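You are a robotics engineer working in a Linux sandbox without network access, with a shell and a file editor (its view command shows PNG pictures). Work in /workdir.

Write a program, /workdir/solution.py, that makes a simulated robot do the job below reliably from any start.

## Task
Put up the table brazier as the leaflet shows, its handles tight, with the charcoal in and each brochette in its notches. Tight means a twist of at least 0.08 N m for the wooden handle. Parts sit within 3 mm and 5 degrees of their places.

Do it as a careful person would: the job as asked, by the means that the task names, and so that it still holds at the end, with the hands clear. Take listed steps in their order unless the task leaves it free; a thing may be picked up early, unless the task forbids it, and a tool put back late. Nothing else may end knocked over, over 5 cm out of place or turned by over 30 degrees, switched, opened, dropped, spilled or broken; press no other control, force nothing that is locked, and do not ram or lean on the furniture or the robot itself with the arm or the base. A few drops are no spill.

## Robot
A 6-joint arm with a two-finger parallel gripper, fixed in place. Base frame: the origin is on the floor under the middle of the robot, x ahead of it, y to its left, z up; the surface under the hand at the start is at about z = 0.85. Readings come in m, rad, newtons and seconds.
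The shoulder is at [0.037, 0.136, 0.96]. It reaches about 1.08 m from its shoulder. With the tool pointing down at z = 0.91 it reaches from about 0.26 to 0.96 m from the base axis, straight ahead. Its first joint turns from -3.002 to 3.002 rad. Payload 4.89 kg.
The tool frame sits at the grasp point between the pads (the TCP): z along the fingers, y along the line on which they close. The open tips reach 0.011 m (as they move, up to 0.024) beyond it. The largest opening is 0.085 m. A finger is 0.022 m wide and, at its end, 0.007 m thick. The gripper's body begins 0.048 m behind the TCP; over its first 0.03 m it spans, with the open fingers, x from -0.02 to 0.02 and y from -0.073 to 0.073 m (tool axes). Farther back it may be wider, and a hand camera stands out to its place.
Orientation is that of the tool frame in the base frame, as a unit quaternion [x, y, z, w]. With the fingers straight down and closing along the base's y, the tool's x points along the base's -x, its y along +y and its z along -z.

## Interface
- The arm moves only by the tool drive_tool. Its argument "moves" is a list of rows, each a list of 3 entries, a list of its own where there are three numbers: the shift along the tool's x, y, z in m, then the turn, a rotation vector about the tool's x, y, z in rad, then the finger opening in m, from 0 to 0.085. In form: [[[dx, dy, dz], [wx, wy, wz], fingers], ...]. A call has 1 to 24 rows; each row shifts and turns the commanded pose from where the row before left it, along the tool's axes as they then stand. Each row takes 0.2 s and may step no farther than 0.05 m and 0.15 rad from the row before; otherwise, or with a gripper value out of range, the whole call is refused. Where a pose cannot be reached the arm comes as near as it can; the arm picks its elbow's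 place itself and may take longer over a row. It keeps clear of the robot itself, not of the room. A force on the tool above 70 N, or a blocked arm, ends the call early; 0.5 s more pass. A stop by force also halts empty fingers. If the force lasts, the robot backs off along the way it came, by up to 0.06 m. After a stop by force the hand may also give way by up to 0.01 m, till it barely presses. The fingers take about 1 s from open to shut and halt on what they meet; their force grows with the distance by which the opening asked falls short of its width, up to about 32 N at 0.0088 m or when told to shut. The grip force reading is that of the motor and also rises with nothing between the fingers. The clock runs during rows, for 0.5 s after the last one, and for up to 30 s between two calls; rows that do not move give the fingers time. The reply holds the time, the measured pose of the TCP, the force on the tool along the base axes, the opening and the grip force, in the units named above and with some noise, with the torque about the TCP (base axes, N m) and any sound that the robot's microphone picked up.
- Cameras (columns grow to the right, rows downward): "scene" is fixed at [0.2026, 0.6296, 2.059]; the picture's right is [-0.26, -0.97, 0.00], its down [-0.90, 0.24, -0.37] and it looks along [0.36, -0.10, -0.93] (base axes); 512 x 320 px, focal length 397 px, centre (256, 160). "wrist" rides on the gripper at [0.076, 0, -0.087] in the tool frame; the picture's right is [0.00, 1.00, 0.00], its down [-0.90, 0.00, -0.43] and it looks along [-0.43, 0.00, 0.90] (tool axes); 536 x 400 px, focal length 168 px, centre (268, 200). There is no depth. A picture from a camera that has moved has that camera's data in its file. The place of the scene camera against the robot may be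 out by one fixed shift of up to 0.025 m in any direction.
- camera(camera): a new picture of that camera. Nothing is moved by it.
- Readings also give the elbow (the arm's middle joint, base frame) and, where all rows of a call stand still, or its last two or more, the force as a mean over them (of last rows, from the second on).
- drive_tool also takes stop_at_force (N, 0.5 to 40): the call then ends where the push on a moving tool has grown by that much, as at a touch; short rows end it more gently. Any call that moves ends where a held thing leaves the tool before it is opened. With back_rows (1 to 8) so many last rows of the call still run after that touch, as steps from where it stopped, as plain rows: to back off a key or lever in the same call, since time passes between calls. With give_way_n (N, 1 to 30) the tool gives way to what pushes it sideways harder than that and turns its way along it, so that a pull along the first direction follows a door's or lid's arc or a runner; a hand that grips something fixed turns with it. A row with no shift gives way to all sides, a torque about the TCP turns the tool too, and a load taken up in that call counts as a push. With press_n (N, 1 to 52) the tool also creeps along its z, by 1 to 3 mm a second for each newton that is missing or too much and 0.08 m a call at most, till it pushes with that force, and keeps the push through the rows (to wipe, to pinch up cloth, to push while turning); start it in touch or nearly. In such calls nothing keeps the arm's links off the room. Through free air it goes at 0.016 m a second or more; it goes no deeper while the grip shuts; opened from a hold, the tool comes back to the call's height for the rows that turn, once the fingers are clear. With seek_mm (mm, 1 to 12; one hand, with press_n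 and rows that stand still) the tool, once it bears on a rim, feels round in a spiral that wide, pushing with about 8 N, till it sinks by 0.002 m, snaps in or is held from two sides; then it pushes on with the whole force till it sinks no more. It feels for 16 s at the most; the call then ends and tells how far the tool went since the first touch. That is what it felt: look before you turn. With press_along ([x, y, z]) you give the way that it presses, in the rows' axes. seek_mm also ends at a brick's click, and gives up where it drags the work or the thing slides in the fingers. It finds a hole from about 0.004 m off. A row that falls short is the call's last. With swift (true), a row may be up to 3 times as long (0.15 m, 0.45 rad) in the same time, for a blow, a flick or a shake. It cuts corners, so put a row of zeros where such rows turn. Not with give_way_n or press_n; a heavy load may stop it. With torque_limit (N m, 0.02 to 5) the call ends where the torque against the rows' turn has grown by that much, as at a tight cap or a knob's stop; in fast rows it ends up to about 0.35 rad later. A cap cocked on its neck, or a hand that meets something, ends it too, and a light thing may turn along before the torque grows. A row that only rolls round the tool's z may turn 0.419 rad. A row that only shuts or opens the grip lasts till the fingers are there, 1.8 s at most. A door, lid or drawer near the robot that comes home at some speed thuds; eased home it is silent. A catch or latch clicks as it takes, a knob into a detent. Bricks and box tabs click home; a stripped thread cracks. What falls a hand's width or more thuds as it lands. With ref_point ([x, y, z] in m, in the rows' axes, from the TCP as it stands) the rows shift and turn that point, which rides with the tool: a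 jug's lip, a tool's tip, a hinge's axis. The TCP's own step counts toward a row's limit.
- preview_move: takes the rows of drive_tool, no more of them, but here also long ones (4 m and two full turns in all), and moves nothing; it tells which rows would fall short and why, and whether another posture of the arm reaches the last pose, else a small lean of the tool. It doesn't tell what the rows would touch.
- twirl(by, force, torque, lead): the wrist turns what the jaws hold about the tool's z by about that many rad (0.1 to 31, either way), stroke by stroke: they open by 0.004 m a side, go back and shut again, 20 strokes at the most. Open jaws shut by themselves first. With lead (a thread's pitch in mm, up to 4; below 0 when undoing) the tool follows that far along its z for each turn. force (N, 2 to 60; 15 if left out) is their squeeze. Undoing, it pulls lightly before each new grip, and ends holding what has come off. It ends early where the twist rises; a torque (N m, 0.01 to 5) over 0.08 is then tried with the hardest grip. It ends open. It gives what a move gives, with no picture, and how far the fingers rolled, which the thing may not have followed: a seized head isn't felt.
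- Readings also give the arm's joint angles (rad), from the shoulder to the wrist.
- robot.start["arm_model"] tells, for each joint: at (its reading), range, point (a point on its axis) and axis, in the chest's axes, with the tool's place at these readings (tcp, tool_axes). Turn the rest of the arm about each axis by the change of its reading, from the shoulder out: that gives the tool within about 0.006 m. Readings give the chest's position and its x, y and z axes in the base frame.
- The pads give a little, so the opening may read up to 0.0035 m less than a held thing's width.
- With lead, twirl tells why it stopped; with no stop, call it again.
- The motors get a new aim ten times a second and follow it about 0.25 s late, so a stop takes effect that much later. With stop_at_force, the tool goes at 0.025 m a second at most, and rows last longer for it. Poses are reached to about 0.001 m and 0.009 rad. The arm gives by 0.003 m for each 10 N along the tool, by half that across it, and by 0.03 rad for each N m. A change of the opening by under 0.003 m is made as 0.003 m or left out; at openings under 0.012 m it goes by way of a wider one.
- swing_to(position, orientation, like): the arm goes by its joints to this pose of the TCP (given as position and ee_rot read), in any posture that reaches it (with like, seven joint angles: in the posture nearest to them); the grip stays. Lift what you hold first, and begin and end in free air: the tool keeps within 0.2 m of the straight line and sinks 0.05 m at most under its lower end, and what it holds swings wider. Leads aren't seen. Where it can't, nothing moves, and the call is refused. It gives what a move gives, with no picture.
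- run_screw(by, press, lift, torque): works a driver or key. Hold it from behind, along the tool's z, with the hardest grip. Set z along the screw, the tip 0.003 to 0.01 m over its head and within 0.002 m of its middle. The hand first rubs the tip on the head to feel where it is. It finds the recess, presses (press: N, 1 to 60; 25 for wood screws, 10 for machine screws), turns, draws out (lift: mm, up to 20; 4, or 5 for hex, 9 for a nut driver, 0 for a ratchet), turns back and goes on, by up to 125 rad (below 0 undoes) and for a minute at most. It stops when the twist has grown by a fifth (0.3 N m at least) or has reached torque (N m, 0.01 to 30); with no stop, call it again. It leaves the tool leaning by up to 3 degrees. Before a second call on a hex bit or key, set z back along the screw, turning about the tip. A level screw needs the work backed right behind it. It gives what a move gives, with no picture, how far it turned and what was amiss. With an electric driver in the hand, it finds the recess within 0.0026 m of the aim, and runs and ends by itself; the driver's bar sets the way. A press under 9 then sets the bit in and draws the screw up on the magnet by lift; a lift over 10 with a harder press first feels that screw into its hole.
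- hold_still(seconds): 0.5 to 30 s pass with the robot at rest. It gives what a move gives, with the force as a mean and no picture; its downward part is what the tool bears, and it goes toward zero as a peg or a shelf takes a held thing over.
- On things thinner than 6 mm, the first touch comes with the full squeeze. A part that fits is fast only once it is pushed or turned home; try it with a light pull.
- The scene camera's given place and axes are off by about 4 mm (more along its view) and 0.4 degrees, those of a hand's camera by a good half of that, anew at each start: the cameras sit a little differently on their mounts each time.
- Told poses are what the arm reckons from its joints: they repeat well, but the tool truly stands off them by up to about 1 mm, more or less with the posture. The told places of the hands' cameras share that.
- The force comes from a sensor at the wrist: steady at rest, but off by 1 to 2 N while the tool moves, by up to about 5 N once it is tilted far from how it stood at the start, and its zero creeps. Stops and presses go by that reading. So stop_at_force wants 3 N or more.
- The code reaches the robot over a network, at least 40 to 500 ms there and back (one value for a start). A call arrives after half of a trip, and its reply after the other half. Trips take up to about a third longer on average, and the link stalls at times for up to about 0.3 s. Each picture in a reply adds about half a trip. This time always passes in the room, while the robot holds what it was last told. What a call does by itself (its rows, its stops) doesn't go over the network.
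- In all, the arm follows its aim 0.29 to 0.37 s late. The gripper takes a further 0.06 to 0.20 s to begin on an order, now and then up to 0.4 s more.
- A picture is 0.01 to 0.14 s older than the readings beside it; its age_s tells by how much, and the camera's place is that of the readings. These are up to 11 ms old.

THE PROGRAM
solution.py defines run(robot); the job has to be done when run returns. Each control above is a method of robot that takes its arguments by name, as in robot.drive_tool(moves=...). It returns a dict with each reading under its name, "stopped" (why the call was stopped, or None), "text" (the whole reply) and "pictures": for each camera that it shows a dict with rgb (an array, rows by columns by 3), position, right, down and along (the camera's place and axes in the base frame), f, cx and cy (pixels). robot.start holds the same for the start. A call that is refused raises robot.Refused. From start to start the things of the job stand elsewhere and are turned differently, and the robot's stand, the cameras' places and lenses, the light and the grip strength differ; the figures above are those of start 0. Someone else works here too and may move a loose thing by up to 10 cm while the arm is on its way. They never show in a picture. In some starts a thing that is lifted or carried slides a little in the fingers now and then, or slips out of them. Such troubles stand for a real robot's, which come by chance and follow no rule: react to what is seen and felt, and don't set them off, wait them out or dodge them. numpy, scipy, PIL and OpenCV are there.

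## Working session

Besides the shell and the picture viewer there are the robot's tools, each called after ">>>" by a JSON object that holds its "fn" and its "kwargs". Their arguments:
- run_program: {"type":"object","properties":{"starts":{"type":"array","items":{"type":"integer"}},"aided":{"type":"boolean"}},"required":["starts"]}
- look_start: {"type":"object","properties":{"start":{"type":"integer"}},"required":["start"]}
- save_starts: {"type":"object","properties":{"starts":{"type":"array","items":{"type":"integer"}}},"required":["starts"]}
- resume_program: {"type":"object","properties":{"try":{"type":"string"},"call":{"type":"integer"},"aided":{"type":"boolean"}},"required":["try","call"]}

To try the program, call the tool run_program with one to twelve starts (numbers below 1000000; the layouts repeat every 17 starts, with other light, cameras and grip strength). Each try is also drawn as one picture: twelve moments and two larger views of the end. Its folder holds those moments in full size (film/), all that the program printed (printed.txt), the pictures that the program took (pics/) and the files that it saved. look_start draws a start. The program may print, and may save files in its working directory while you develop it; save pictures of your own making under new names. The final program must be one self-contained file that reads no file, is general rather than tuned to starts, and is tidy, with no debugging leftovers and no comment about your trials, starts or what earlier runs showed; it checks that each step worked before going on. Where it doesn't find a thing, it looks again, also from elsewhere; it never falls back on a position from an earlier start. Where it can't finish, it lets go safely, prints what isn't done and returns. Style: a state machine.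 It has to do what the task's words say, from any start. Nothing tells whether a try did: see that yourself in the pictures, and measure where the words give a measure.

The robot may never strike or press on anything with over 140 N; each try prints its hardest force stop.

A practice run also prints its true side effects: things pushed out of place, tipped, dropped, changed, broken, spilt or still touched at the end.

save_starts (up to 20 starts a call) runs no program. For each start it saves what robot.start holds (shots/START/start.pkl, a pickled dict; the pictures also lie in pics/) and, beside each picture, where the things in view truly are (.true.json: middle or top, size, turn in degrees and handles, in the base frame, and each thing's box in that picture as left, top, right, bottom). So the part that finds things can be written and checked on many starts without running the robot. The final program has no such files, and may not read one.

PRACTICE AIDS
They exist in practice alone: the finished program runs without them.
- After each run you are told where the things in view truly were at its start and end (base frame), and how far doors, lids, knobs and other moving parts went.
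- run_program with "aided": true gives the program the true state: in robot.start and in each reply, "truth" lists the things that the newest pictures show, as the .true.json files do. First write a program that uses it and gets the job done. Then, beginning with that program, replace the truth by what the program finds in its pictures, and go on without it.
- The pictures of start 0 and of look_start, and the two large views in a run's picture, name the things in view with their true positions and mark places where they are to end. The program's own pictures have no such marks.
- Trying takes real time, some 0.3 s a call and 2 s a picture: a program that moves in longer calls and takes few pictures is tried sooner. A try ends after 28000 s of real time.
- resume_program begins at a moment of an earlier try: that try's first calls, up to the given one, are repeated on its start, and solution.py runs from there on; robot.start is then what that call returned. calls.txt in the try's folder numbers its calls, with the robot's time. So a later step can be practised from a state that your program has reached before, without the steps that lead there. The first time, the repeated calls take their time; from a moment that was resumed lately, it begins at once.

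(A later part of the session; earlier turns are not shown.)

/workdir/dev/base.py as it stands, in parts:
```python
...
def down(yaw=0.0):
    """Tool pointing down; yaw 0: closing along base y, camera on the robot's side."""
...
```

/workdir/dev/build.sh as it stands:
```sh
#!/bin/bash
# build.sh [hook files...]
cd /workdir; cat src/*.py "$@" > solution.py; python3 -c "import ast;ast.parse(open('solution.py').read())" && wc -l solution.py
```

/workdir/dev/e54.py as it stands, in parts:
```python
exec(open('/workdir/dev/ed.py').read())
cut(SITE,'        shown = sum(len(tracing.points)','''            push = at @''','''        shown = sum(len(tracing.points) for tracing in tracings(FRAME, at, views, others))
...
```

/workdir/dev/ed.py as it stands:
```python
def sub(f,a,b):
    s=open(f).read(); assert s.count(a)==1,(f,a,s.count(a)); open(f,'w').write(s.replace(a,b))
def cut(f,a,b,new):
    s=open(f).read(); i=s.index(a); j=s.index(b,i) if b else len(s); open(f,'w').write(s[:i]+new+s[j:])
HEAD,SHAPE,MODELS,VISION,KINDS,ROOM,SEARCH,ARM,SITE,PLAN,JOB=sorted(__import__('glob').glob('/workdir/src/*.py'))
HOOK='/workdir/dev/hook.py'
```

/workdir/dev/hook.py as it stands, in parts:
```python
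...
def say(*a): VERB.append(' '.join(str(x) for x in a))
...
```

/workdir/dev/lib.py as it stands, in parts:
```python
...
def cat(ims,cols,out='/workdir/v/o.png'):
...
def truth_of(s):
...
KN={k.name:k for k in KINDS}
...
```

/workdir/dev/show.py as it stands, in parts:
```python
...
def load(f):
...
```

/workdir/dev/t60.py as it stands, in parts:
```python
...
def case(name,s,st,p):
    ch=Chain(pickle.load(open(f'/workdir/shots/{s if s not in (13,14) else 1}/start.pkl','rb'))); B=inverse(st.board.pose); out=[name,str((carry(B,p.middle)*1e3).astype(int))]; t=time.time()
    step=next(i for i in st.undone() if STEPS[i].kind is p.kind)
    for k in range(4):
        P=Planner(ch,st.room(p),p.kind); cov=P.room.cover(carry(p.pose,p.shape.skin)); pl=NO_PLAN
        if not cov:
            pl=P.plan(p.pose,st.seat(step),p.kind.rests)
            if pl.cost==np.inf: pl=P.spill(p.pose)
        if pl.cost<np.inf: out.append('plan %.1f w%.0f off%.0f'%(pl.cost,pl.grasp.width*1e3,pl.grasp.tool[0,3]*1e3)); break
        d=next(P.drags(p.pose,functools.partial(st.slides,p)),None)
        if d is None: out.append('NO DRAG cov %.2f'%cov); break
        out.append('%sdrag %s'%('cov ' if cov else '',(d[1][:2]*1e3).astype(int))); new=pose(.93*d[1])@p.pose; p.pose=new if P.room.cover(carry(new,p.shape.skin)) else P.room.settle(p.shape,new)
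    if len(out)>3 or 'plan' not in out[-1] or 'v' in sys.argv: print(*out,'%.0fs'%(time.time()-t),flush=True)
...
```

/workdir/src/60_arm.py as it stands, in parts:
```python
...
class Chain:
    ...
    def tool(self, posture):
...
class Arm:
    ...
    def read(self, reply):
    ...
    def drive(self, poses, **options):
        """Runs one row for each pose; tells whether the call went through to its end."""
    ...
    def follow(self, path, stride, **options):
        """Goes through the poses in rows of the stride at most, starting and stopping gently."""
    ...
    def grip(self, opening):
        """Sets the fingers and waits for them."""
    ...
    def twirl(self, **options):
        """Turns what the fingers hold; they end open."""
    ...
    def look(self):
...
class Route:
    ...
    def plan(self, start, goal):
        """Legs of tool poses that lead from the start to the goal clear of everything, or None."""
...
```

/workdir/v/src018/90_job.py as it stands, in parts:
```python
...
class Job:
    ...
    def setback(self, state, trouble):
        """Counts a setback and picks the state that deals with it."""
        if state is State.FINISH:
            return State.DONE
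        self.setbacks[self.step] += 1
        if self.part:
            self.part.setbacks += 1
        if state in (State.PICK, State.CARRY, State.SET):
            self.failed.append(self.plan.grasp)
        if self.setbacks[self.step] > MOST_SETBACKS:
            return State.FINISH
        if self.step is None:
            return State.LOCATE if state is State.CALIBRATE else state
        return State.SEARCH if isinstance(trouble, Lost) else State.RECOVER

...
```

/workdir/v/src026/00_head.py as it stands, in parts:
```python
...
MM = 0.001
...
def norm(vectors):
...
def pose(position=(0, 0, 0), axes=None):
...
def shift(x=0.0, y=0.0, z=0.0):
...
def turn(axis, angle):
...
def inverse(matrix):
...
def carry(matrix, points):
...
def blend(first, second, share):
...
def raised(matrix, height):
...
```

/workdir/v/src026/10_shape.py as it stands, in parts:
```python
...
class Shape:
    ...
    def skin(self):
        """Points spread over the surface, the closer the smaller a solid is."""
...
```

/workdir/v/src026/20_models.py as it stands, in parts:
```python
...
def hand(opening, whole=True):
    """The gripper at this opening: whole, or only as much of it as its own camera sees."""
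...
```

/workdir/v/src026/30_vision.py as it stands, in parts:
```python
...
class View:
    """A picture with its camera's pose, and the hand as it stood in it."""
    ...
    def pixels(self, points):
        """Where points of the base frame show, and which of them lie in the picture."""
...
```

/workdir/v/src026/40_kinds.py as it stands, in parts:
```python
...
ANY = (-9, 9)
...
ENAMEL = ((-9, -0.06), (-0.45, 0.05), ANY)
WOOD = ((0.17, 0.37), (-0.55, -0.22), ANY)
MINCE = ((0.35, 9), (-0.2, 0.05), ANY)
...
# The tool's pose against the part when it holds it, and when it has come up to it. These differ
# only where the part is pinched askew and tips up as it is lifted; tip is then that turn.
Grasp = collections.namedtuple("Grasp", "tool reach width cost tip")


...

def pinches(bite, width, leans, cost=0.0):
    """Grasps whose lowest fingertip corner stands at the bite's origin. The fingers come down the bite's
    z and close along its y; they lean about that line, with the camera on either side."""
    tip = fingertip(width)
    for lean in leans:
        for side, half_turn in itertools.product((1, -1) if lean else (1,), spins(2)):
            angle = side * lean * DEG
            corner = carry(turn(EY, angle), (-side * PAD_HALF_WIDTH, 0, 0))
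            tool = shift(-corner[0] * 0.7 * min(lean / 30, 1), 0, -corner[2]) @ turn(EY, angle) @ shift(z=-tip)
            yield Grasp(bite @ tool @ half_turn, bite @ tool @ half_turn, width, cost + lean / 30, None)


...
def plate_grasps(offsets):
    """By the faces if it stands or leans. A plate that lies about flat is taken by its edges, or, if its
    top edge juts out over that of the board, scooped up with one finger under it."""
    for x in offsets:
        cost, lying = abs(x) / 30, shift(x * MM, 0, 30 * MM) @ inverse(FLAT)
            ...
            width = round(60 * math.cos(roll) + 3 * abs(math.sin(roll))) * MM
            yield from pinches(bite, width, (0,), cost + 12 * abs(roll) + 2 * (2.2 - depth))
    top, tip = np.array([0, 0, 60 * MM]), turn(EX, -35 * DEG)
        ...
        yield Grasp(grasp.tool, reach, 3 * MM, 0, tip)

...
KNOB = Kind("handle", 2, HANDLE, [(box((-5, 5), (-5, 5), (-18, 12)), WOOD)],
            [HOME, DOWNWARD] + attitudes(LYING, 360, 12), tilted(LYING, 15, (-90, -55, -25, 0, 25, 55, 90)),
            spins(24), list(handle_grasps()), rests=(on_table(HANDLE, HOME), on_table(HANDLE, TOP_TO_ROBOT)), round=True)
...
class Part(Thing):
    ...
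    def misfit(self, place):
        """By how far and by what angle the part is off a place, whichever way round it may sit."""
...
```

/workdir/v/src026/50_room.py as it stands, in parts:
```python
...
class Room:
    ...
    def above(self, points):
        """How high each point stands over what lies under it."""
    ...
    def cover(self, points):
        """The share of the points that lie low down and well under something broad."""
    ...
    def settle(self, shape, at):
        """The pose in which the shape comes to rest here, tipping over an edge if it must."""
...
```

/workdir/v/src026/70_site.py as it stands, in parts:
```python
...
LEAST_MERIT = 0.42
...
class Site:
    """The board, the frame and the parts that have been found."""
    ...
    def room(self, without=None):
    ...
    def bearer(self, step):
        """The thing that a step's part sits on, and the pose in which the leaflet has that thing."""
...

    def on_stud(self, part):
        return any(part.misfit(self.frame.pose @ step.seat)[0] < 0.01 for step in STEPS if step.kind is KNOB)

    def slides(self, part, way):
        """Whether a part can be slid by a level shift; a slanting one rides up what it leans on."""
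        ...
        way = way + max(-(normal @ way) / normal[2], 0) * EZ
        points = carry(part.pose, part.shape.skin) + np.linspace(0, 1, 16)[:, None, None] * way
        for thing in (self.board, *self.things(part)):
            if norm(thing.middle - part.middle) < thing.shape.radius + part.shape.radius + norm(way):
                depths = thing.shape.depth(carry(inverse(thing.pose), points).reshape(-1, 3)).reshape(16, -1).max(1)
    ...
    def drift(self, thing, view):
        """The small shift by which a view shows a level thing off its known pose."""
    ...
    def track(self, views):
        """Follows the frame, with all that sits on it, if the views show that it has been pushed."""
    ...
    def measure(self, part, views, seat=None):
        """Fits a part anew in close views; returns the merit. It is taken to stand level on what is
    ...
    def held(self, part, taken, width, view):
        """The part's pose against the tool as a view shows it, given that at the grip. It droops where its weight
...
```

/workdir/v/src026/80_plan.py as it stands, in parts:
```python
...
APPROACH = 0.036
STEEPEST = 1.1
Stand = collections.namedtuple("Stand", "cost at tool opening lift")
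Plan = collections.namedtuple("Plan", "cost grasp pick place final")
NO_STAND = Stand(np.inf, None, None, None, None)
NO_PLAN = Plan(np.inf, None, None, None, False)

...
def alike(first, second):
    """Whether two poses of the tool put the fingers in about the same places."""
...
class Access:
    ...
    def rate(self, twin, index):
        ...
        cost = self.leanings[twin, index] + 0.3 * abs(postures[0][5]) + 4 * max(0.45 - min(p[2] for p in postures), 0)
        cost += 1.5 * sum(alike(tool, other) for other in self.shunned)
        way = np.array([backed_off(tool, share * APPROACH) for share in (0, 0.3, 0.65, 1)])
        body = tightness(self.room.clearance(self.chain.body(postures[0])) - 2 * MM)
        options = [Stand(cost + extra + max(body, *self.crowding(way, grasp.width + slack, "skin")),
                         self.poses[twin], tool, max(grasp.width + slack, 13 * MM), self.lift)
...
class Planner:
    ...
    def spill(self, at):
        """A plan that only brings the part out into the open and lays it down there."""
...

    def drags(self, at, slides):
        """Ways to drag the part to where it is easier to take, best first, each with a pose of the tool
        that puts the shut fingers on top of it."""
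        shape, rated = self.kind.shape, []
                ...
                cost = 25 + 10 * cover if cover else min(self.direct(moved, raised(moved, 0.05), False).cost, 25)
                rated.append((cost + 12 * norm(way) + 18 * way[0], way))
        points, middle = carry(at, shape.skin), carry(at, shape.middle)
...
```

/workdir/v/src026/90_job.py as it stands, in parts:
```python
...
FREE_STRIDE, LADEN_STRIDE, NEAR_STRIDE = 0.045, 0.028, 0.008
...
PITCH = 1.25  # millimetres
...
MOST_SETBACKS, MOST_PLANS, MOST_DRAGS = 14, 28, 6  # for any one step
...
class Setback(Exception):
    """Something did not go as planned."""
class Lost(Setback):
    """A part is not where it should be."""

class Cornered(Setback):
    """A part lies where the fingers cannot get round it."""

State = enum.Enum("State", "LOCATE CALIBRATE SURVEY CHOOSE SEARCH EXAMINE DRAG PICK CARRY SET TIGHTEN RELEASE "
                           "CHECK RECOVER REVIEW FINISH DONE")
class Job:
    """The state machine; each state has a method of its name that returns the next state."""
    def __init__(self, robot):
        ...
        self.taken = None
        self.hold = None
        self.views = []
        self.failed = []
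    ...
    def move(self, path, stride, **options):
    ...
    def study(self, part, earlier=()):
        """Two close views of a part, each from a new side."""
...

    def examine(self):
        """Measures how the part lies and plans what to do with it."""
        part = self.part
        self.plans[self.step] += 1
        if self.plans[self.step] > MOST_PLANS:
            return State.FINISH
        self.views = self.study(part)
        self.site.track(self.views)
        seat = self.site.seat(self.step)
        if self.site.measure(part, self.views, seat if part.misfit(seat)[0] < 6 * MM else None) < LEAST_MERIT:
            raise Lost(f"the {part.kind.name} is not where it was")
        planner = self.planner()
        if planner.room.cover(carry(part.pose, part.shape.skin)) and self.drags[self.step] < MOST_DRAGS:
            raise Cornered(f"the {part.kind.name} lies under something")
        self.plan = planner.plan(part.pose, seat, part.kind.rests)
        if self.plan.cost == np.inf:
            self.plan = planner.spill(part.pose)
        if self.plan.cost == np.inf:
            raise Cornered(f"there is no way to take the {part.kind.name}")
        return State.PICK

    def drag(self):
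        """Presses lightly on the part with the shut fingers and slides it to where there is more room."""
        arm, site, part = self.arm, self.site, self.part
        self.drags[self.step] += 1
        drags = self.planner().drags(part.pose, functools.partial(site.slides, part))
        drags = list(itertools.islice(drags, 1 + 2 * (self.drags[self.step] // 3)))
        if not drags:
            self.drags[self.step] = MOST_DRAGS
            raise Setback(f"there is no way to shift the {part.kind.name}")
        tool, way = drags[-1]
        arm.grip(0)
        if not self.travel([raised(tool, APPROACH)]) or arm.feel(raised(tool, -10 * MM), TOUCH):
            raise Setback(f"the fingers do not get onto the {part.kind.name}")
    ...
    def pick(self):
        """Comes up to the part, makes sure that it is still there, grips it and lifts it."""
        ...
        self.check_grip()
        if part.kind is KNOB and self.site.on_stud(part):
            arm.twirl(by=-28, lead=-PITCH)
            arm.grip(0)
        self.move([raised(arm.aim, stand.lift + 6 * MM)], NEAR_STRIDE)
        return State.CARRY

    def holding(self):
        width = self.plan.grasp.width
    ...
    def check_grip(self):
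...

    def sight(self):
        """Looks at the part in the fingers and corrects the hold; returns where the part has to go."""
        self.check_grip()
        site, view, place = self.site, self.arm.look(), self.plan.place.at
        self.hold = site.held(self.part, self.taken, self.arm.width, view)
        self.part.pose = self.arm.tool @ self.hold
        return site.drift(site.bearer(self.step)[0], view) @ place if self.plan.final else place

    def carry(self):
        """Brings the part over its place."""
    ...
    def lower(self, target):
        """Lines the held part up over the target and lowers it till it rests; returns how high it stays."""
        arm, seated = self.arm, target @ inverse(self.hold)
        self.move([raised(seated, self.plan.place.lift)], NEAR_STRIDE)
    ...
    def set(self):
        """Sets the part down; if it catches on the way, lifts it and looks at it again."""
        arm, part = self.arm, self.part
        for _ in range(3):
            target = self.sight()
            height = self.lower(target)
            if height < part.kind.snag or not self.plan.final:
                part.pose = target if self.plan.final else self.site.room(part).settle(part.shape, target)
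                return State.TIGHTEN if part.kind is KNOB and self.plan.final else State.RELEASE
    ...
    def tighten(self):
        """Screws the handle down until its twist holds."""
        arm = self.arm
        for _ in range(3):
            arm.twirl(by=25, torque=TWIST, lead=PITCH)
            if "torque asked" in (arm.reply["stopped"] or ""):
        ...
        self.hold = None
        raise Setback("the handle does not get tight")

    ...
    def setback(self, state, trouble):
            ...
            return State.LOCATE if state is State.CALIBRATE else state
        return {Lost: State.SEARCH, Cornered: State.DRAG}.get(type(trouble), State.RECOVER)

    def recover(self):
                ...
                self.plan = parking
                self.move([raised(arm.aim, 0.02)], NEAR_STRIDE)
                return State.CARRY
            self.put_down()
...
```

```bash
cd /workdir; cat > /tmp/e.py <<'EOF'
exec(open('/workdir/dev/ed.py').read())
sub(KINDS,'''# only where the part is pinched askew and tips up as it is lifted; tip is then that turn.
Grasp = collections.namedtuple("Grasp", "tool reach width cost tip")''','''# only where the part is pinched askew and tips up as it is lifted; tip is then that turn.
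# Spare is the height by which the fingertips may stay short and still get a firm bite.
Grasp = collections.namedtuple("Grasp", "tool reach width cost tip spare", defaults=(None, np.inf))''')
sub(KINDS,"def pinches(bite, width, leans, cost=0.0):","def pinches(bite, width, leans, cost=0.0, spare=np.inf):")
sub(KINDS,"yield Grasp(bite @ tool @ half_turn, bite @ tool @ half_turn, width, cost + lean / 30, None)","yield Grasp(bite @ tool @ half_turn, bite @ tool @ half_turn, width, cost + lean / 30, spare=spare)")
sub(KINDS,"cost + 12 * abs(roll) + 2 * (2.2 - depth))","cost + 12 * abs(roll) + 2 * (2.2 - depth), (depth - 0.8) * MM)")
sub(KINDS,"WOOD = ((0.17, 0.37), (-0.55, -0.22), ANY)","WOOD = ((0.17, 0.4), (-0.62, -0.22), ANY)")
sub(PLAN,"STEEPEST = 1.1\n","STEEPEST = 1.1\nDOUBTFUL = 20  # the cost of a grip that is not likely to hold\n")
sub(PLAN,"NO_PLAN = Plan(np.inf, None, None, None, False)","NO_PLAN = Plan(np.inf, None, NO_STAND, NO_STAND, False)")
sub(PLAN,'''        cost += 1.5 * sum(alike(tool, other) for other in self.shunned)
''','''        cost += 1.5 * sum(alike(tool, other) for other in self.shunned)
        if self.slacks is self.TAKING and -self.room.above(carry(tool, hand(grasp.width).skin)).min(initial=0) > grasp.spare:
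            cost += DOUBTFUL
''')
sub(PLAN,'''    def drags(self, at, slides):
        """Ways to drag the part to where it is easier to take, best first, each with a pose of the tool
        that puts the shut fingers on top of it."""''','''    def drags(self, at, slides, limit):
        """Ways to drag the part to where it can be taken at a cost under the limit, best first, each with
        a pose of the tool that puts the shut fingers on top of it."""''')
sub(PLAN,'''                rated.append((cost + 12 * norm(way) + 18 * way[0], way))''','''                if cost < limit:
                    rated.append((cost + 12 * norm(way) + 18 * way[0], way))''')
cut(JOB,'class Cornered(Setback):','State = enum','')
cut(JOB,'    def examine(self):','        tool, way = drags[-1]','''    def examine(self):
        """Measures how the part lies and plans what to do with it."""
        site, part, seat = self.site, self.part, self.site.seat(self.step)
        self.plans[self.step] += 1
        if self.plans[self.step] > MOST_PLANS:
            return State.FINISH
        self.views = []
        for _ in range(2):
            self.views = self.study(part, self.views)
            site.track(self.views)
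            if site.measure(part, self.views, seat if part.misfit(seat)[0] < 6 * MM else None) > LEAST_MERIT:
                break
        else:
            raise Lost(f"the {part.kind.name} is not where it was")
        planner = self.planner()
        self.plan = planner.plan(part.pose, site.seat(self.step), part.kind.rests)
        if self.plan.pick.cost > DOUBTFUL:
            self.plan = min(self.plan, planner.spill(part.pose), key=lambda plan: plan.pick.cost)
        return State.DRAG if self.plan.pick.cost > DOUBTFUL or planner.room.cover(part.points) else State.PICK

    def drag(self):
        """Presses lightly on a part that is hard to take, with the shut fingers, and slides it to where
        there is more room. If that promises nothing, the part is taken as it lies."""
        arm, site, part, planner = self.arm, self.site, self.part, self.planner()
        self.drags[self.step] += 1
        limit = np.inf if self.plan.cost == np.inf or planner.room.cover(part.points) else DOUBTFUL
        choices = (1 + 2 * (self.drags[self.step] // 3)) * (self.drags[self.step] <= MOST_DRAGS)
        drags = list(itertools.islice(planner.drags(part.pose, functools.partial(site.slides, part), limit), choices))
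        if not drags and self.plan.cost < np.inf:
            return State.PICK
        if not drags:
            raise Setback(f"there is no way to take the {part.kind.name}")
''')
sub(JOB,'''        return {Lost: State.SEARCH, Cornered: State.DRAG}.get(type(trouble), State.RECOVER)''','''        return State.SEARCH if isinstance(trouble, Lost) else State.RECOVER''')
cut(JOB,'    def sight(self):','    def carry(self):','''    def sight(self):
        """Looks at the part in the fingers and corrects the hold; returns the view."""
        self.check_grip()
        view = self.arm.look()
        self.hold = self.site.held(self.part, self.taken, self.arm.width, view)
        self.part.pose = self.arm.tool @ self.hold
        return view

''')
sub(JOB,'''        """Sets the part down; if it catches on the way, lifts it and looks at it again."""
        arm, part = self.arm, self.part
        for _ in range(3):
            target = self.sight()
            height = self.lower(target)
''','''        """Sets the part down. If it catches on the way, lifts it and looks again, and goes
        more or less by where that look shows the thing that is to bear it."""
        arm, site, part, place = self.arm, self.site, self.part, self.plan.place.at
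        for trust in (0.4, 1, 0):
            view = self.sight()
            target = blend(place, site.drift(site.bearer(self.step)[0], view) @ place, trust) if self.plan.final else place
            height = self.lower(target)
''')
sub(JOB,"else self.site.room(part).settle(part.shape, target)","else site.room(part).settle(part.shape, target)")
sub(JOB,"        points = carry(part.pose, part.shape.skin)\n        views = []\n","        points = part.points\n        views = []\n")
EOF
python3 /tmp/e.py; grep -n "class Thing" -A28 src/*.py; grep -n "carry(.*pose, .*shape.skin)" src/*.py
```

```text
src/20_models.py:101:class Thing:
src/20_models.py-102-    """A shape at a pose in the base frame."""
src/20_models.py-103-
src/20_models.py-104-    def __init__(self, shape, at):
src/20_models.py-105-        self.shape = shape
src/20_models.py-106-        self.pose = at
src/20_models.py-107-
src/20_models.py-108-    @property
src/20_models.py-109-    def middle(self):
src/20_models.py-110-        return carry(self.pose, self.shape.middle)
src/20_models.py-111-
src/20_models.py-112-    def hides(self, eye, points, margin):
src/20_models.py-113-        back = inverse(self.pose)
src/20_models.py-114-        return self.shape.hides(carry(back, eye), carry(back, points), margin)
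src/60_arm.py:153:            self.points = np.vstack([self.points, carry(load.pose, load.shape.skin)])
src/70_site.py:61:        points = carry(part.pose, part.shape.skin) + np.linspace(0, 1, 16)[:, None, None] * way
src/70_site.py:240:    points = carry(thing.pose, thing.shape.skin[::len(thing.shape.skin) // 28])
src/70_site.py:249:    depths = second.shape.depth(carry(inverse(second.pose) @ first.pose, first.shape.skin))
```

```bash
cd /workdir; cat > /tmp/e.py <<'EOF'
exec(open('/workdir/dev/ed.py').read())
sub(MODELS,'''    def hides(self, eye, points, margin):
        back = inverse(self.pose)''','''    @property
    def points(self):
        return carry(self.pose, self.shape.skin)

    def hides(self, eye, points, margin):
        back = inverse(self.pose)''')
sub(ARM,"np.vstack([self.points, carry(load.pose, load.shape.skin)])","np.vstack([self.points, load.points])")
sub(SITE,"points = carry(part.pose, part.shape.skin) + np.linspace","points = part.points + np.linspace")
sub(SITE,"points = carry(thing.pose, thing.shape.skin[::len(thing.shape.skin) // 28])","points = thing.points[::len(thing.shape.skin) // 28]")
sub(JOB,'''        self.check_grip()
        return arm.tool[2, 3] - seated[2, 3]
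''','''        if self.part.kind is KNOB and arm.tool[2, 3] - seated[2, 3] > KNOB.snag:
            arm.drive([arm.aim] * 2, press_n=8, seek_mm=4)
        self.check_grip()
        return arm.tool[2, 3] - seated[2, 3]
''')
sub(JOB,'''        """Lines the held part up over the target and lowers it till it rests; returns how high it stays."""''','''        """Lines the held part up over the target and lowers it till it rests; returns how high it stays.
        A handle that lands on its stud feels round for it."""''')
EOF
python3 /tmp/e.py
cat > dev/knob.py <<'EOF'


# ======== dev: handles first, set down beside the stud, taken off again
_undone=Site.undone
Site.undone=lambda s:[k for k in _undone(s) if k in (12,13)]
_lower=Job.lower; _check=Job.check; _K=dict(n=0,chk=0)
def _lower2(self,target):
    if self.plan.final:
        _K['n']+=1; a=_K['n']*2.1+self.site.frame.pose[0,3]*100; r=(2.4,3.2,2.0,0,0,0,0,0,0,0,0,0,0,0,0,0,0,0)[_K['n']-1]*MM
        target=shift(r*math.cos(a),r*math.sin(a))@target
    h=_lower(self,target); say('   KN',self.arm.reply['text'][-330:]); return h
def _check2(self):
    _K['chk']+=1
    if _K['chk']==1: raise Setback('TEST redo')
    return _check(self)
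Job.lower=_lower2; Job.check=_check2
STOP=lambda job,state: state is State.REVIEW
EOF
dev/build.sh dev/hook.py dev/knob.py; sed -i 's/next(P.drags(p.pose,functools.partial(st.slides,p)),None)/next(P.drags(p.pose,functools.partial(st.slides,p),np.inf if cov or pl.cost==np.inf else DOUBTFUL),None)/' dev/t60.py
```

```text
2128 solution.py
```

>>> {"fn": "run_program", "kwargs": {"starts": [2,19,30], "aided": true}}

```text
start 2: the program ran to its end; ended at 752 s after 193 calls; force stops 0; side effects: none; picture: runs/027_start2/film.png
truly, at the start (base frame, m): brazier frame middle [0.692, 0.415, 0.898], turned -90.0 degrees; ash pan middle [0.613, 0.887, 0.87], turned 114.0 degrees; fire grate middle [0.692, 0.715, 0.873], turned 0.0 degrees; charcoal briquette middle [0.555, 0.572, 0.864], turned 89.0 degrees; charcoal briquette middle [0.542, 0.456, 0.86], turned -28.0 degrees; charcoal briquette middle [0.498, 0.309, 0.86], turned -178.0 degrees; charcoal briquette middle [0.505, 0.354, 0.86], turned -14.0 degrees; charcoal briquette middle [0.578, 0.288, 0.872], turned 122.0 degrees; charcoal briquette middle [0.54, 0.399, 0.86], turned -173.0 degrees; end plate middle [0.624, 0.622, 0.892], turned 0.0 degrees; notched side middle [0.793, 0.535, 0.892], turned -90.0 degrees; end plate middle [0.624, 0.206, 0.892], turned 0.0 degrees; notched side middle [0.793, 0.295, 0.892], turned -90.0 degrees; kefta brochette middle [0.715, 0.163, 0.878], turned -90.0 degrees; chicken brochette middle [0.715, 0.085, 0.878], turned -90.0 degrees; pepper brochette middle [0.715, 0.007, 0.878], turned -90.0 degrees
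truly, at the end (base frame, m): brazier frame middle [0.691, 0.413, 0.898], turned -90.0 degrees; ash pan middle [0.613, 0.888, 0.87], turned 114.0 degrees; fire grate middle [0.692, 0.715, 0.873], turned 0.0 degrees; charcoal briquette middle [0.555, 0.572, 0.864], turned 89.0 degrees; charcoal briquette middle [0.542, 0.456, 0.86], turned -28.0 degrees; charcoal briquette middle [0.498, 0.309, 0.86], turned -178.0 degrees; charcoal briquette middle [0.505, 0.354, 0.86], turned -14.0 degrees; charcoal briquette middle [0.578, 0.288, 0.872], turned 122.0 degrees; charcoal briquette middle [0.54, 0.399, 0.86], turned -173.0 degrees; end plate middle [0.624, 0.623, 0.892], turned 0.0 degrees; notched side middle [0.793, 0.535, 0.892], turned -90.0 degrees; end plate middle [0.624, 0.207, 0.892], turned 0.0 degrees; notched side middle [0.793, 0.295, 0.892], turned -90.0 degrees; kefta brochette middle [0.716, 0.163, 0.878], turned -90.0 degrees; chicken brochette middle [0.716, 0.085, 0.878], turned -90.0 degrees; pepper brochette middle [0.716, 0.007, 0.878], turned -90.0 degrees
108 step 12 CHECK TEST redo
end 193 undone [] t 994

start 19: the program ran to its end; ended at 786 s after 192 calls; force stops 0; side effects: none; picture: runs/027_start19/film.png
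truly, at the start (base frame, m): brazier frame middle [0.692, 0.415, 0.898], turned -90.0 degrees; ash pan middle [0.613, 0.887, 0.87], turned 114.0 degrees; fire grate middle [0.692, 0.715, 0.873], turned 0.0 degrees; charcoal briquette middle [0.555, 0.572, 0.864], turned 89.0 degrees; charcoal briquette middle [0.542, 0.456, 0.86], turned -28.0 degrees; charcoal briquette middle [0.498, 0.309, 0.86], turned -178.0 degrees; charcoal briquette middle [0.505, 0.354, 0.86], turned -14.0 degrees; charcoal briquette middle [0.578, 0.288, 0.872], turned 122.0 degrees; charcoal briquette middle [0.54, 0.399, 0.86], turned -173.0 degrees; end plate middle [0.624, 0.622, 0.892], turned 0.0 degrees; notched side middle [0.793, 0.535, 0.892], turned -90.0 degrees; end plate middle [0.624, 0.206, 0.892], turned 0.0 degrees; notched side middle [0.793, 0.295, 0.892], turned -90.0 degrees; kefta brochette middle [0.715, 0.163, 0.878], turned -90.0 degrees; chicken brochette middle [0.715, 0.085, 0.878], turned -90.0 degrees; pepper brochette middle [0.715, 0.007, 0.878], turned -90.0 degrees
truly, at the end (base frame, m): brazier frame middle [0.693, 0.412, 0.898], turned -90.0 degrees; ash pan middle [0.613, 0.888, 0.87], turned 114.0 degrees; fire grate middle [0.692, 0.715, 0.873], turned 0.0 degrees; charcoal briquette middle [0.555, 0.572, 0.864], turned 89.0 degrees; charcoal briquette middle [0.542, 0.456, 0.86], turned -28.0 degrees; charcoal briquette middle [0.498, 0.309, 0.86], turned -178.0 degrees; charcoal briquette middle [0.505, 0.354, 0.86], turned -14.0 degrees; charcoal briquette middle [0.578, 0.288, 0.872], turned 122.0 degrees; charcoal briquette middle [0.54, 0.399, 0.86], turned -173.0 degrees; end plate middle [0.624, 0.623, 0.892], turned 0.0 degrees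; notched side middle [0.793, 0.535, 0.892], turned -90.0 degrees; end plate middle [0.624, 0.207, 0.892], turned 0.0 degrees; notched side middle [0.793, 0.295, 0.892], turned -90.0 degrees; kefta brochette middle [0.716, 0.163, 0.878], turned -90.0 degrees; chicken brochette middle [0.716, 0.085, 0.878], turned -90.0 degrees; pepper brochette middle [0.716, 0.007, 0.878], turned -90.0 degrees
110 step 12 CHECK TEST redo
end 192 undone [] t 1039

start 30: the program ran to its end; ended at 504 s after 127 calls; force stops 0; side effects: none; picture: runs/027_start30/film.png
truly, at the start (base frame, m): brazier frame middle [0.742, 0.365, 0.898], turned -90.0 degrees; ash pan middle [0.703, 0.84, 0.869], turned -39.0 degrees; fire grate middle [0.742, 0.665, 0.873], turned 0.0 degrees; charcoal briquette middle [0.642, 0.515, 0.872], turned -90.0 degrees; charcoal briquette middle [0.567, 0.446, 0.86], turned 108.0 degrees; charcoal briquette middle [0.544, 0.375, 0.86], turned 159.0 degrees; charcoal briquette middle [0.553, 0.3, 0.86], turned 108.0 degrees; charcoal briquette middle [0.598, 0.38, 0.86], turned 36.0 degrees; charcoal briquette middle [0.629, 0.28, 0.872], turned 24.0 degrees; end plate middle [0.674, 0.572, 0.892], turned 0.0 degrees; notched side middle [0.843, 0.485, 0.892], turned -90.0 degrees; end plate middle [0.674, 0.156, 0.892], turned 0.0 degrees; notched side middle [0.843, 0.245, 0.892], turned -90.0 degrees; kefta brochette middle [0.765, 0.113, 0.878], turned -90.0 degrees; chicken brochette middle [0.765, 0.035, 0.878], turned -90.0 degrees; pepper brochette middle [0.766, -0.043, 0.878], turned -90.0 degrees
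truly, at the end (base frame, m): brazier frame middle [0.595, 0.51, 0.915], turned -64.0 degrees; ash pan middle [0.703, 0.842, 0.869], turned -39.0 degrees; fire grate middle [0.742, 0.666, 0.873], turned 0.0 degrees; charcoal briquette middle [0.642, 0.516, 0.872], turned -90.0 degrees; charcoal briquette middle [0.567, 0.446, 0.86], turned 108.0 degrees; charcoal briquette middle [0.544, 0.375, 0.86], turned 159.0 degrees; charcoal briquette middle [0.553, 0.3, 0.86], turned 108.0 degrees; charcoal briquette middle [0.598, 0.38, 0.86], turned 36.0 degrees; charcoal briquette middle [0.629, 0.281, 0.872], turned 24.0 degrees; end plate middle [0.672, 0.572, 0.892], turned 0.0 degrees; notched side middle [0.843, 0.486, 0.892], turned -90.0 degrees; end plate middle [0.674, 0.157, 0.892], turned 0.0 degrees; notched side middle [0.843, 0.246, 0.892], turned -90.0 degrees; kefta brochette middle [0.765, 0.114, 0.878], turned -90.0 degrees; chicken brochette middle [0.765, 0.036, 0.878], turned -90.0 degrees; pepper brochette middle [0.765, -0.042, 0.878], turned -90.0 degrees
88 step 12 CHECK TEST redo
102 step 12 PICK the arm did not get through (out of reach)
105 step 12 CARRY the arm did not get through (out of reach)
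107 step 12 CARRY there is no way to carry the handle
109 step 12 CARRY there is no way to carry the handle
111 step 12 CARRY there is no way to carry the handle
113 step 12 CARRY there is no way to carry the handle
115 step 12 CARRY there is no way to carry the handle
117 step 12 CARRY there is no way to carry the handle
118 step 12 RECOVER the arm did not get through (out of reach)
119 step 12 RECOVER the arm did not get through (out of reach)
120 step 12 RECOVER the arm did not get through (out of reach)
121 step 12 RECOVER the arm did not get through (out of reach)
122 step 12 RECOVER the arm did not get through (out of reach)
123 step 12 RECOVER the arm did not get through (out of reach)
not done: handle, handle
127 step 12 FINISH the arm did not get through (out of reach)
end 127 undone [12, 13] t 749
```

```bash
cd /workdir; for s in 30 2 19; do echo == $s; cut -c1-260 runs/027_start$s/verbose.txt | grep -v "KN" | head -48; done; grep KN runs/027_start30/verbose.txt | head -2
```

```text
== 30
   stop 16 stopped in row 19: the force on the tool chan [-0.3  0.3  0.7]
survey 38 [] [741.9 365.5 891.7] t 239
42 step 12 handle [-185.7 -350.1    3.4] tilt 92 merit 0.92 plan 5.7 lean 32 final 0  t 269
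   held 53 [ 0.1 -0.2  0. ] [0. 0.] sup 0.66 w 29.6 f 35 
   held 57 [-0.2  0.2 -0.1] [-0. -0.] sup 0.50 w 29.6 f 35 
   stop 60 stopped in row 16: the force on the tool chan [-2.9  1.7  3.6]
joints allow a turn about the tool's z of: [2.618, -3.316]
chest position: [-0.0002, -0.0, 0.9601]
chest axes: [[1.0, 0.0, 0.0], [0.0, 1.0, 0.0], [0.0, 0.0, 1.0]]
stopped in row 16: the force on the tool changed by as much as was asked; the commanded pose now lies on the row's line, as far along as the tool got
   lower 60 h 0.5 drift [0. 0. 0.] off [-0.2 -0. ]
69 step 12 handle [-170.2 -279.    11. ] tilt 0 merit 0.79 plan 0.0 lean 0 final 1  t 335
   held 78 [ 0.2 -0.6  0.1] [-0.  0.] sup 0.70 w 29.6 f 34 
   held 81 [ 0.2 -0.6  0.1] [-0.  0.] sup 0.58 w 29.6 f 35 
   stop 83 stopped in row 9: the force on the tool chang [ 0.1 -0.2  0.4]
   stop 84 stopped in row 5: the force on the tool chang [-0.1 -0.3  0.8]
   stop 85 stopped in row 2: it sank and bears again, or [-0.3  0.   0.8]
the tool went since the first touch: [-0.0006, -0.0016, -0.0101]
chest position: [-0.0002, -0.0, 0.9601]
chest axes: [[1.0, 0.0, 0.0], [0.0, 1.0, 0.0], [0.0, 0.0, 1.0]]
stopped in row 2: it sank and bears again, or is held from two sides; the commanded pose is now the measured one
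   lower 85 h 3.9 drift [-0.2  0.1  0.2] off [0.3 0. ]
   twirl 18.326 7 0.9397 [0.06, 0.02, 0.01]
   stop 87 the twist at the wrist rose to the torque ask [-0.3 -0.3  0.5]
   twirl 0.332 2 0.94 [0.04, -0.05, 0.01]
!! 88 CHECK TEST redo
93 step 12 handle [  0.4 160.1  53. ] tilt 0 merit 0.67 plan 0.0 lean 0 final 1  t 495
   twirl -12.06 6 0.9429 [0.04, -0.03, 0.0]
!! 102 PICK the arm did not get through (out of reach)
   held 104 [ 0.   0.5 -1.8] [-0. -0.] sup 0.55 w 30.4 f 35 
!! 105 CARRY the arm did not get through (out of reach)
   held 107 [-8.3 -0.2 -0.4] [-0.  24.2] sup 0.65 w 29.1 f 35 
!! 107 CARRY there is no way to carry the handle
   held 109 [-9.1 -0.5 -1.2] [-0.  26.4] sup 0.65 w 29.1 f 35 
!! 109 CARRY there is no way to carry the handle
   held 111 [-8.3 -0.2 -4. ] [-0.  23.6] sup 0.48 w 29.1 f 35 
!! 111 CARRY there is no way to carry the handle
   held 113 [-9.1 -0.5 -4.3] [-0.  25.9] sup 0.53 w 29.1 f 35 
!! 113 CARRY there is no way to carry the handle
   held 115 [-9.8 -0.1 -3.6] [-0.  27.5] sup 0.53 w 29.1 f 35 
!! 115 CARRY there is no way to carry the handle
   held 117 [-6.4 -0.4 -5.4] [-0.  17.5] sup 0.45 w 29.1 f 34 
!! 117 CARRY there is no way to carry the handle
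!! 118 RECOVER the arm did not get through (out of reach)
!! 119 RECOVER the arm did not get through (out of reach)
!! 120 RECOVER the arm did not get through (out of reach)
!! 121 RECOVER the arm did not get through (out of reach)
!! 122 RECOVER the arm did not get through (out of reach)
== 2
   stop 16 stopped in row 20: the force on the tool chan [-0.4 -0.4  0.6]
survey 38 [] [691.8 414.5 892.4] t 224
42 step 12 handle [-147.  -336.9    3.5] tilt 93 merit 0.74 plan 6.7 lean 5 final 0  t 256
   held 51 [-0.   0.1 -0. ] [ 0. -0.] sup 0.68 w 46.1 f 29 
   held 53 [ 0.  -0.1 -0. ] [0. 0.] sup 0.57 w 46.1 f 30 
   stop 59 stopped in row 16: the force on the tool chan [ 0.1 -0.4  0.8]
joints allow a turn about the tool's z of: [4.538, -1.396]
chest position: [0.0002, -0.0, 0.9602]
chest axes: [[1.0, 0.0, 0.0], [0.0, 1.0, 0.0], [0.0, 0.0, 1.0]]
stopped in row 16: the force on the tool changed by as much as was asked; the commanded pose now lies on the row's line, as far along as the tool got
   lower 59 h 0.5 drift [0. 0. 0.] off [-0.5  0.6]
65 step 12 handle [-168.5 -279.4    2.7] tilt 92 merit 0.66 plan 5.5 lean 32 final 0  t 307
   held 74 [ 0.2 -0.1  0.1] [0. 0.] sup 0.40 w 29.5 f 30 
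   held 78 [-0.   0.1 -0.1] [ 0. -0.] sup 0.64 w 29.5 f 30 
   stop 81 stopped in row 16: the force on the tool chan [ 1.4 -1.1 -0.3]
joints allow a turn about the tool's z of: [2.618, -3.491]
chest position: [0.0002, -0.0, 0.9602]
chest axes: [[1.0, 0.0, 0.0], [0.0, 1.0, 0.0], [0.0, 0.0, 1.0]]
stopped in row 16: the force on the tool changed by as much as was asked; the commanded pose now lies on the row's line, as far along as the tool got
   lower 81 h 1.0 drift [0. 0. 0.] off [ 0.3 -0.1]
90 step 12 handle [-169.8 -240.6   10.9] tilt 0 merit 0.71 plan 0.0 lean 0 final 1  t 365
   held 98 [0.1 0.5 0. ] [0. 0.] sup 0.67 w 29.2 f 30 
   held 101 [0.2 0.  0.1] [ 0. -0.] sup 0.62 w 29.2 f 30 
   stop 103 stopped in row 9: the force on the tool chang [-0.4 -0.2  0.4]
   stop 104 stopped in row 6: the force on the tool chang [-0.4 -0.1  0.7]
   stop 105 stopped in row 2: it sank and bears again, or [-0.5 -0.2  0.8]
the tool went since the first touch: [0.002, -0.0023, -0.0102]
chest position: [0.0002, -0.0, 0.9602]
chest axes: [[1.0, 0.0, 0.0], [0.0, 1.0, 0.0], [0.0, 0.0, 1.0]]
stopped in row 2: it sank and bears again, or is held from two sides; the commanded pose is now the measured one
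   lower 105 h 3.9 drift [0.1 0.1 0.1] off [-0.2 -0.1]
   twirl 18.326 7 0.9416 [-0.05, -0.07, 0.0]
   stop 107 the twist at the wrist rose to the torque ask [0.2 0.4 0.1]
   twirl 0.332 2 0.9421 [-0.05, 0.05, -0.02]
!! 108 CHECK TEST redo
113 step 12 handle [ -0.6 160.1  54.6] tilt 1 merit 0.55 plan 0.1 lean 0 final 1  t 517
   twirl -15.359 6 0.9455 [0.04, -0.02, -0.01]
   held 122 [-0.1  0.2 -4.3] [-0. -0.] sup 0.44 w 29.5 f 30 
   held 125 [ 0.  -0.3 -5.9] [ 0. -0.] sup 0.51 w 29.2 f 29 
   stop 132 stopped in row 13: the force on the tool chan [-1.   3.9 -3. ]
joints allow a turn about the tool's z of: [2.967, -2.967]
chest position: [0.0002, 0.0002, 0.9602]
chest axes: [[1.0, 0.0, 0.0], [0.0, 1.0, -0.0002], [0.0, 0.0002, 1.0]]
stopped in row 13: the force on the tool changed by as much as was asked; the commanded pose now lies on the row's line, as far along as the tool got
   lower 132 h 3.8 drift [0.6 0.6 0. ] off [-1.1 -2. ]
   stop 133 the twist at the wrist rose to the torque ask [-0.5  0.1 -0.3]
   twirl 12.531 7 0.9487 [-0.02, -0.07, -0.01]
   check 139 [-0.5  0.2  0.1] 0.0   true None None
== 19
   stop 17 stopped in row 5: the force on the tool chang [1.2 0.  1.2]
survey 39 [] [692.3 415.1 891.6] t 238
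44 step 12 handle [-146.4 -337.     3.2] tilt 92 merit 0.83 plan 6.7 lean 4 final 0  t 272
   held 53 [ 0.1 -0.1  0.1] [-0.  0.] sup 0.80 w 46.1 f 32 
   held 55 [0.1 0.  0.1] [-0.  0.] sup 0.79 w 46.1 f 33 
   stop 60 stopped in row 17: the force on the tool chan [1.1 0.  0.8]
joints allow a turn about the tool's z of: [4.538, -1.396]
chest position: [0.0, 0.0, 0.9599]
chest axes: [[1.0, 0.0, 0.0], [0.0, 1.0, 0.0], [0.0, 0.0, 1.0]]
stopped in row 17: the force on the tool changed by as much as was asked; the commanded pose now lies on the row's line, as far along as the tool got
   lower 60 h 0.3 drift [0. 0. 0.] off [0.4 0.4]
66 step 12 handle [-166.3 -276.1    3.4] tilt 94 merit 0.85 plan 5.5 lean 34 final 0  t 329
   held 75 [ 0.  -0.6 -0. ] [ 0. -0.] sup 0.58 w 29.5 f 32 
   held 80 [-0.1  0.1 -0.1] [-0.  0.] sup 0.42 w 29.5 f 33 
wrist_torque: [0.2, -0.11, -0.45]
width: 0.0295
finger_force: 33.0
joint angles: [-0.272, 0.483, 0.0, 1.784, 1.377, 0.922, 0.461]
elbow: [0.2522, -0.0459, 1.3358]
joints allow a turn about the tool's z of: [2.618, -3.491]
chest position: [0.0, 0.0, 0.9599]
chest axes: [[1.0, 0.0, 0.0], [0.0, 1.0, 0.0], [0.0, 0.0, 1.0]]
   lower 83 h -0.7 drift [0. 0. 0.] off [-0.1  0.4]
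92 step 12 handle [-169.7 -238.3   11. ] tilt 0 merit 0.80 plan 0.0 lean 0 final 1  t 389
   held 100 [ 0.  -0.3 -0. ] [0. 0.] sup 0.67 w 29.5 f 32 
   held 103 [ 0.1 -0.5  0.1] [ 0. -0.] sup 0.64 w 29.5 f 33 
   stop 106 stopped in row 9: the force on the tool chang [-2.8 -1.7 -0.8]
   stop 107 stopped in row 14: the force on the tool chan [-1.1 -0.6  1.2]
joints allow a turn about the tool's z of: [2.967, -2.967]
chest position: [0.0, 0.0, 0.9599]
chest axes: [[1.0, 0.0, 0.0], [0.0, 1.0, 0.0], [0.0, 0.0, 1.0]]
stopped in row 14: the force on the tool changed by as much as was asked; the commanded pose now lies on the row's line, as far along as the tool got
   lower 107 h 4.1 drift [-1.4 -0.2 -0.1] off [-2.8  0.2]
   twirl 18.326 7 0.9413 [0.05, -0.01, -0.01]
   stop 109 the twist at the wrist rose to the torque ask [ 0.3 -0.9  1.4]
   twirl 0.297 2 0.9413 [0.12, 0.04, -0.02]
!! 110 CHECK TEST redo
115 step 12 handle [  1.6 160.7  53. ] tilt 0 merit 0.57 plan 0.0 lean 0 final 1  t 546
   twirl -15.184 6 0.9428 [0.06, -0.03, -0.02]
   held 123 [-0.1  0.3 -0.1] [-0.  0.] sup 0.37 w 29.5 f 33 
   held 126 [ 0.1 -0.4  0. ] [0. 0.] sup 0.38 w 29.2 f 33 
   stop 133 stopped in row 9: the force on the tool chang [ 1.   2.2 -1.5]
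joints allow a turn about the tool's z of: [2.967, -2.967]
chest position: [0.0001, 0.0001, 0.9599]
chest axes: [[1.0, 0.0, -0.0001], [0.0, 1.0, -0.0001], [0.0001, 0.0001, 1.0]]
stopped in row 9: the force on the tool changed by as much as was asked; the commanded pose now lies on the row's line, as far along as the tool got
   lower 133 h 6.8 drift [ 0.4 -0.2 -0. ] off [-1.2 -3. ]
   stop 134 the twist at the wrist rose to the torque ask [ 0.4 -0.5  0.8]
   KN , -0.085, 1.3111]
   KN ow a turn about the tool's z of: [2.967, -2.967]
```

```bash
cd /workdir; for s in 2 19; do echo == $s; grep -E "^ *(twirl|lower|check|held|!!|[0-9]+ step|stop)" runs/027_start$s/verbose.txt | grep -v "stopped in row .*force on the tool chan" | awk '/TEST redo/{f=1} f' | cut -c1-170; done; sed -n 97,106p runs/027_start30/calls.txt | cut -c1-260; grep -h twirl runs/027_start2/calls.txt | cut -c1-250
```

```text
== 2
!! 108 CHECK TEST redo
113 step 12 handle [ -0.6 160.1  54.6] tilt 1 merit 0.55 plan 0.1 lean 0 final 1  t 517
   twirl -15.359 6 0.9455 [0.04, -0.02, -0.01]
   held 122 [-0.1  0.2 -4.3] [-0. -0.] sup 0.44 w 29.5 f 30 
   held 125 [ 0.  -0.3 -5.9] [ 0. -0.] sup 0.51 w 29.2 f 29 
   lower 132 h 3.8 drift [0.6 0.6 0. ] off [-1.1 -2. ]
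   stop 133 the twist at the wrist rose to the torque ask [-0.5  0.1 -0.3]
   twirl 12.531 7 0.9487 [-0.02, -0.07, -0.01]
   check 139 [-0.5  0.2  0.1] 0.0   true None None
143 step 13 handle [-170.9 -369.7    3.2] tilt 91 merit 0.85 plan 6.0 lean 36 final 0  t 778
   held 151 [-0.2 -0.2 -0.1] [0. 0.] sup 0.68 w 29.2 f 30 
   held 156 [-0.2  0.1 -0.1] [-0.  0.] sup 0.75 w 29.2 f 30 
   lower 160 h 1.3 drift [0. 0. 0.] off [-0.1  0.1]
167 step 13 handle [-170.2 -360.6   11. ] tilt 0 merit 0.70 plan 0.0 lean 0 final 1  t 845
   held 176 [0.1 0.5 0.1] [0. 0.] sup 0.66 w 29.5 f 30 
   held 180 [0.1 0.3 0.1] [-0.  0.] sup 0.70 w 29.5 f 30 
   lower 186 h 5.8 drift [ 0.3 -0.  -0. ] off [2.9 0.6]
   twirl 18.5 7 0.943 [-0.1, 0.02, -0.01]
   stop 188 the twist at the wrist rose to the torque ask [-0.2  0.3 -0.9]
   twirl 2.251 3 0.943 [-0.05, -0.02, -0.01]
   check 193 [ 0.2 -0.   0.1] 0.0   true None None
== 19
!! 110 CHECK TEST redo
115 step 12 handle [  1.6 160.7  53. ] tilt 0 merit 0.57 plan 0.0 lean 0 final 1  t 546
   twirl -15.184 6 0.9428 [0.06, -0.03, -0.02]
   held 123 [-0.1  0.3 -0.1] [-0.  0.] sup 0.37 w 29.5 f 33 
   held 126 [ 0.1 -0.4  0. ] [0. 0.] sup 0.38 w 29.2 f 33 
   lower 133 h 6.8 drift [ 0.4 -0.2 -0. ] off [-1.2 -3. ]
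   stop 134 the twist at the wrist rose to the torque ask [ 0.4 -0.5  0.8]
   twirl 12.462 7 0.9447 [0.04, 0.04, -0.02]
   check 140 [ 0.   0.3 -0.1] 0.0   true None None
144 step 13 handle [-170.1 -369.8    3.8] tilt 91 merit 0.86 plan 5.7 lean 36 final 0  t 825
   held 153 [-0.3 -0.2 -0.1] [-0.  0.] sup 0.70 w 29.2 f 32 
   held 158 [ 0.1 -0.7  0. ] [ 0. -0.] sup 0.77 w 29.2 f 32 
   lower 161 h 1.2 drift [0. 0. 0.] off [-0.5  0.2]
168 step 13 handle [-170.1 -360.1   10.9] tilt 0 merit 0.81 plan 0.1 lean 0 final 1  t 894
   held 177 [ 0.2 -0.4  0.1] [0. 0.] sup 0.71 w 29.5 f 32 
   held 181 [ 0.2 -0.4  0.2] [-0.  0.] sup 0.47 w 29.5 f 33 
   stop 185 stopped in row 2: it sank and bears again, or [0.6 0.3 1.7]
stopped in row 2: it sank and bears again, or is held from two sides; the commanded pose is now the measured one
   lower 185 h 3.8 drift [0.5 0.2 0. ] off [0.3 0.7]
   twirl 18.5 7 0.941 [-0.03, -0.04, -0.02]
   stop 187 the twist at the wrist rose to the torque ask [-0.1 -1.   0.5]
   twirl 0.122 2 0.9411 [0.12, -0.05, 0.01]
   check 192 [-0.   0.1  0.1] 0.0   true None None
97 362.2 s drive_tool
98 363.3 s drive_tool
99 365.4 s drive_tool
100 428.9 s twirl
101 431.2 s drive_tool
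102 433.6 s drive_tool
103 437.0 s drive_tool
104 437.3 s camera
105 442.5 s drive_tool
106 446.0 s drive_tool
106 335.0 s twirl
107 357.3 s twirl
119 453.9 s twirl
133 539.0 s twirl
187 715.4 s twirl
188 741.0 s twirl
```

```bash
cd /workdir; cat > /tmp/e.py <<'EOF'
exec(open('/workdir/dev/ed.py').read())
cut(SITE,'    def on_stud(self, part):','    def slides(','')
sub(JOB,'''        if part.kind is KNOB and self.site.on_stud(part):
            arm.twirl(by=-28, lead=-PITCH)
            arm.grip(0)
''','''        if self.on_stud():
            return State.TIGHTEN
''')
sub(JOB,'''    def holding(self):''','''    def on_stud(self):
        """Whether the part is a handle that sits on its stud already; lifting it might lift the frame."""
        return self.part.kind is KNOB and self.part.misfit(self.site.seat(self.step))[0] < 0.01

    def holding(self):''')
sub(JOB,"site.seat(self.step), part.kind.rests)","site.seat(self.step), () if self.on_stud() else part.kind.rests)")
sub(JOB,'''        arm = self.arm
        for _ in range(3):
            arm.twirl(''','''        arm, self.hold = self.arm, None
        for _ in range(3):
            arm.twirl(''')
sub(JOB,'''        self.hold = None
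        raise Setback("the handle does not get tight")''','''        raise Setback("the handle does not get tight")''')
sub(JOB,"                self.move([raised(arm.aim, 0.02)], NEAR_STRIDE)\n","                arm.follow([raised(arm.aim, 0.02)], NEAR_STRIDE)\n")
EOF
python3 /tmp/e.py; ls shots; ls shots/1/pics; ls; python3 - <<'EOF'
import json,glob
t=json.load(open(glob.glob('/workdir/shots/1/pics/*scene.true.json')[0])); t=t if isinstance(t,list) else t['things']
print([x['name'] for x in t]); print(t[0])
EOF
```

```text
0
1
10
11
12
13
14
15
16
2
3
4
5
6
7
8
9
000_scene.json
000_scene.png
000_scene.true.json
000_wrist.json
000_wrist.png
000_wrist.true.json
dev
pics
runs
shots
solution.py
src
start0
v
['brazier frame', 'ash pan', 'fire grate', 'charcoal briquette', 'charcoal briquette', 'charcoal briquette', 'charcoal briquette', 'charcoal briquette', 'charcoal briquette', 'end plate', 'notched side', 'end plate', 'notched side', 'kefta brochette', 'chicken brochette', 'pepper brochette']
{'name': 'brazier frame', 'centre': [0.642, 0.365, 0.898], 'size': [0.352, 0.112, 0.072], 'yaw': -90.0, 'tilt': 0, 'foot_top_z': [0.862, 0.934], 'box': [229, 105, 333, 161]}
```

```bash
cd /workdir; cat > dev/t65.py <<'EOF'
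exec(open('/workdir/dev/lib.py').read())
# rectified leaflet from the scene camera, all layouts
ims=[]
for s in range(17):
    st=pickle.load(open(f'/workdir/shots/{s}/start.pkl','rb')); pic=st['pictures']['scene']; v=View(pic)
    f=next(t for t in truth_of(s) if t['name']=='brazier frame')['centre']
    ys=np.linspace(.76,.31,380); ts=np.linspace(1,0,250)
    P=np.array([[(f[0]+.124+t*.147,f[1]+y,.85+t*.265) for y in ys] for t in ts]).reshape(-1,3)
    uv=v.pixels(P)[0].reshape(250,380,2).astype('f4')
    I=Image.fromarray(cv2.remap(np.asarray(pic['rgb']),uv[...,0],uv[...,1],cv2.INTER_CUBIC)); ImageDraw.Draw(I).text((3,3),str(s),fill='red'); ims.append(I.resize((304,200)))
cat(ims,5)
EOF
python3 dev/t65.py; ls pics | head; ls v | head -50
```

```text
a.png
a.txt
b.png
b.txt
found
lay.pkl
m0.png
m1.png
m2.png
o.png
o0.png
o1.png
o2.png
o8.png
parts1.pkl
parts10.pkl
parts2.pkl
parts3.pkl
parts4.pkl
parts5.pkl
parts6.pkl
parts7.pkl
parts8.pkl
parts9.pkl
s0.png
s0_leaf.png
src017
src018
src024
src026
t13.txt
t29.txt
w0.png
```

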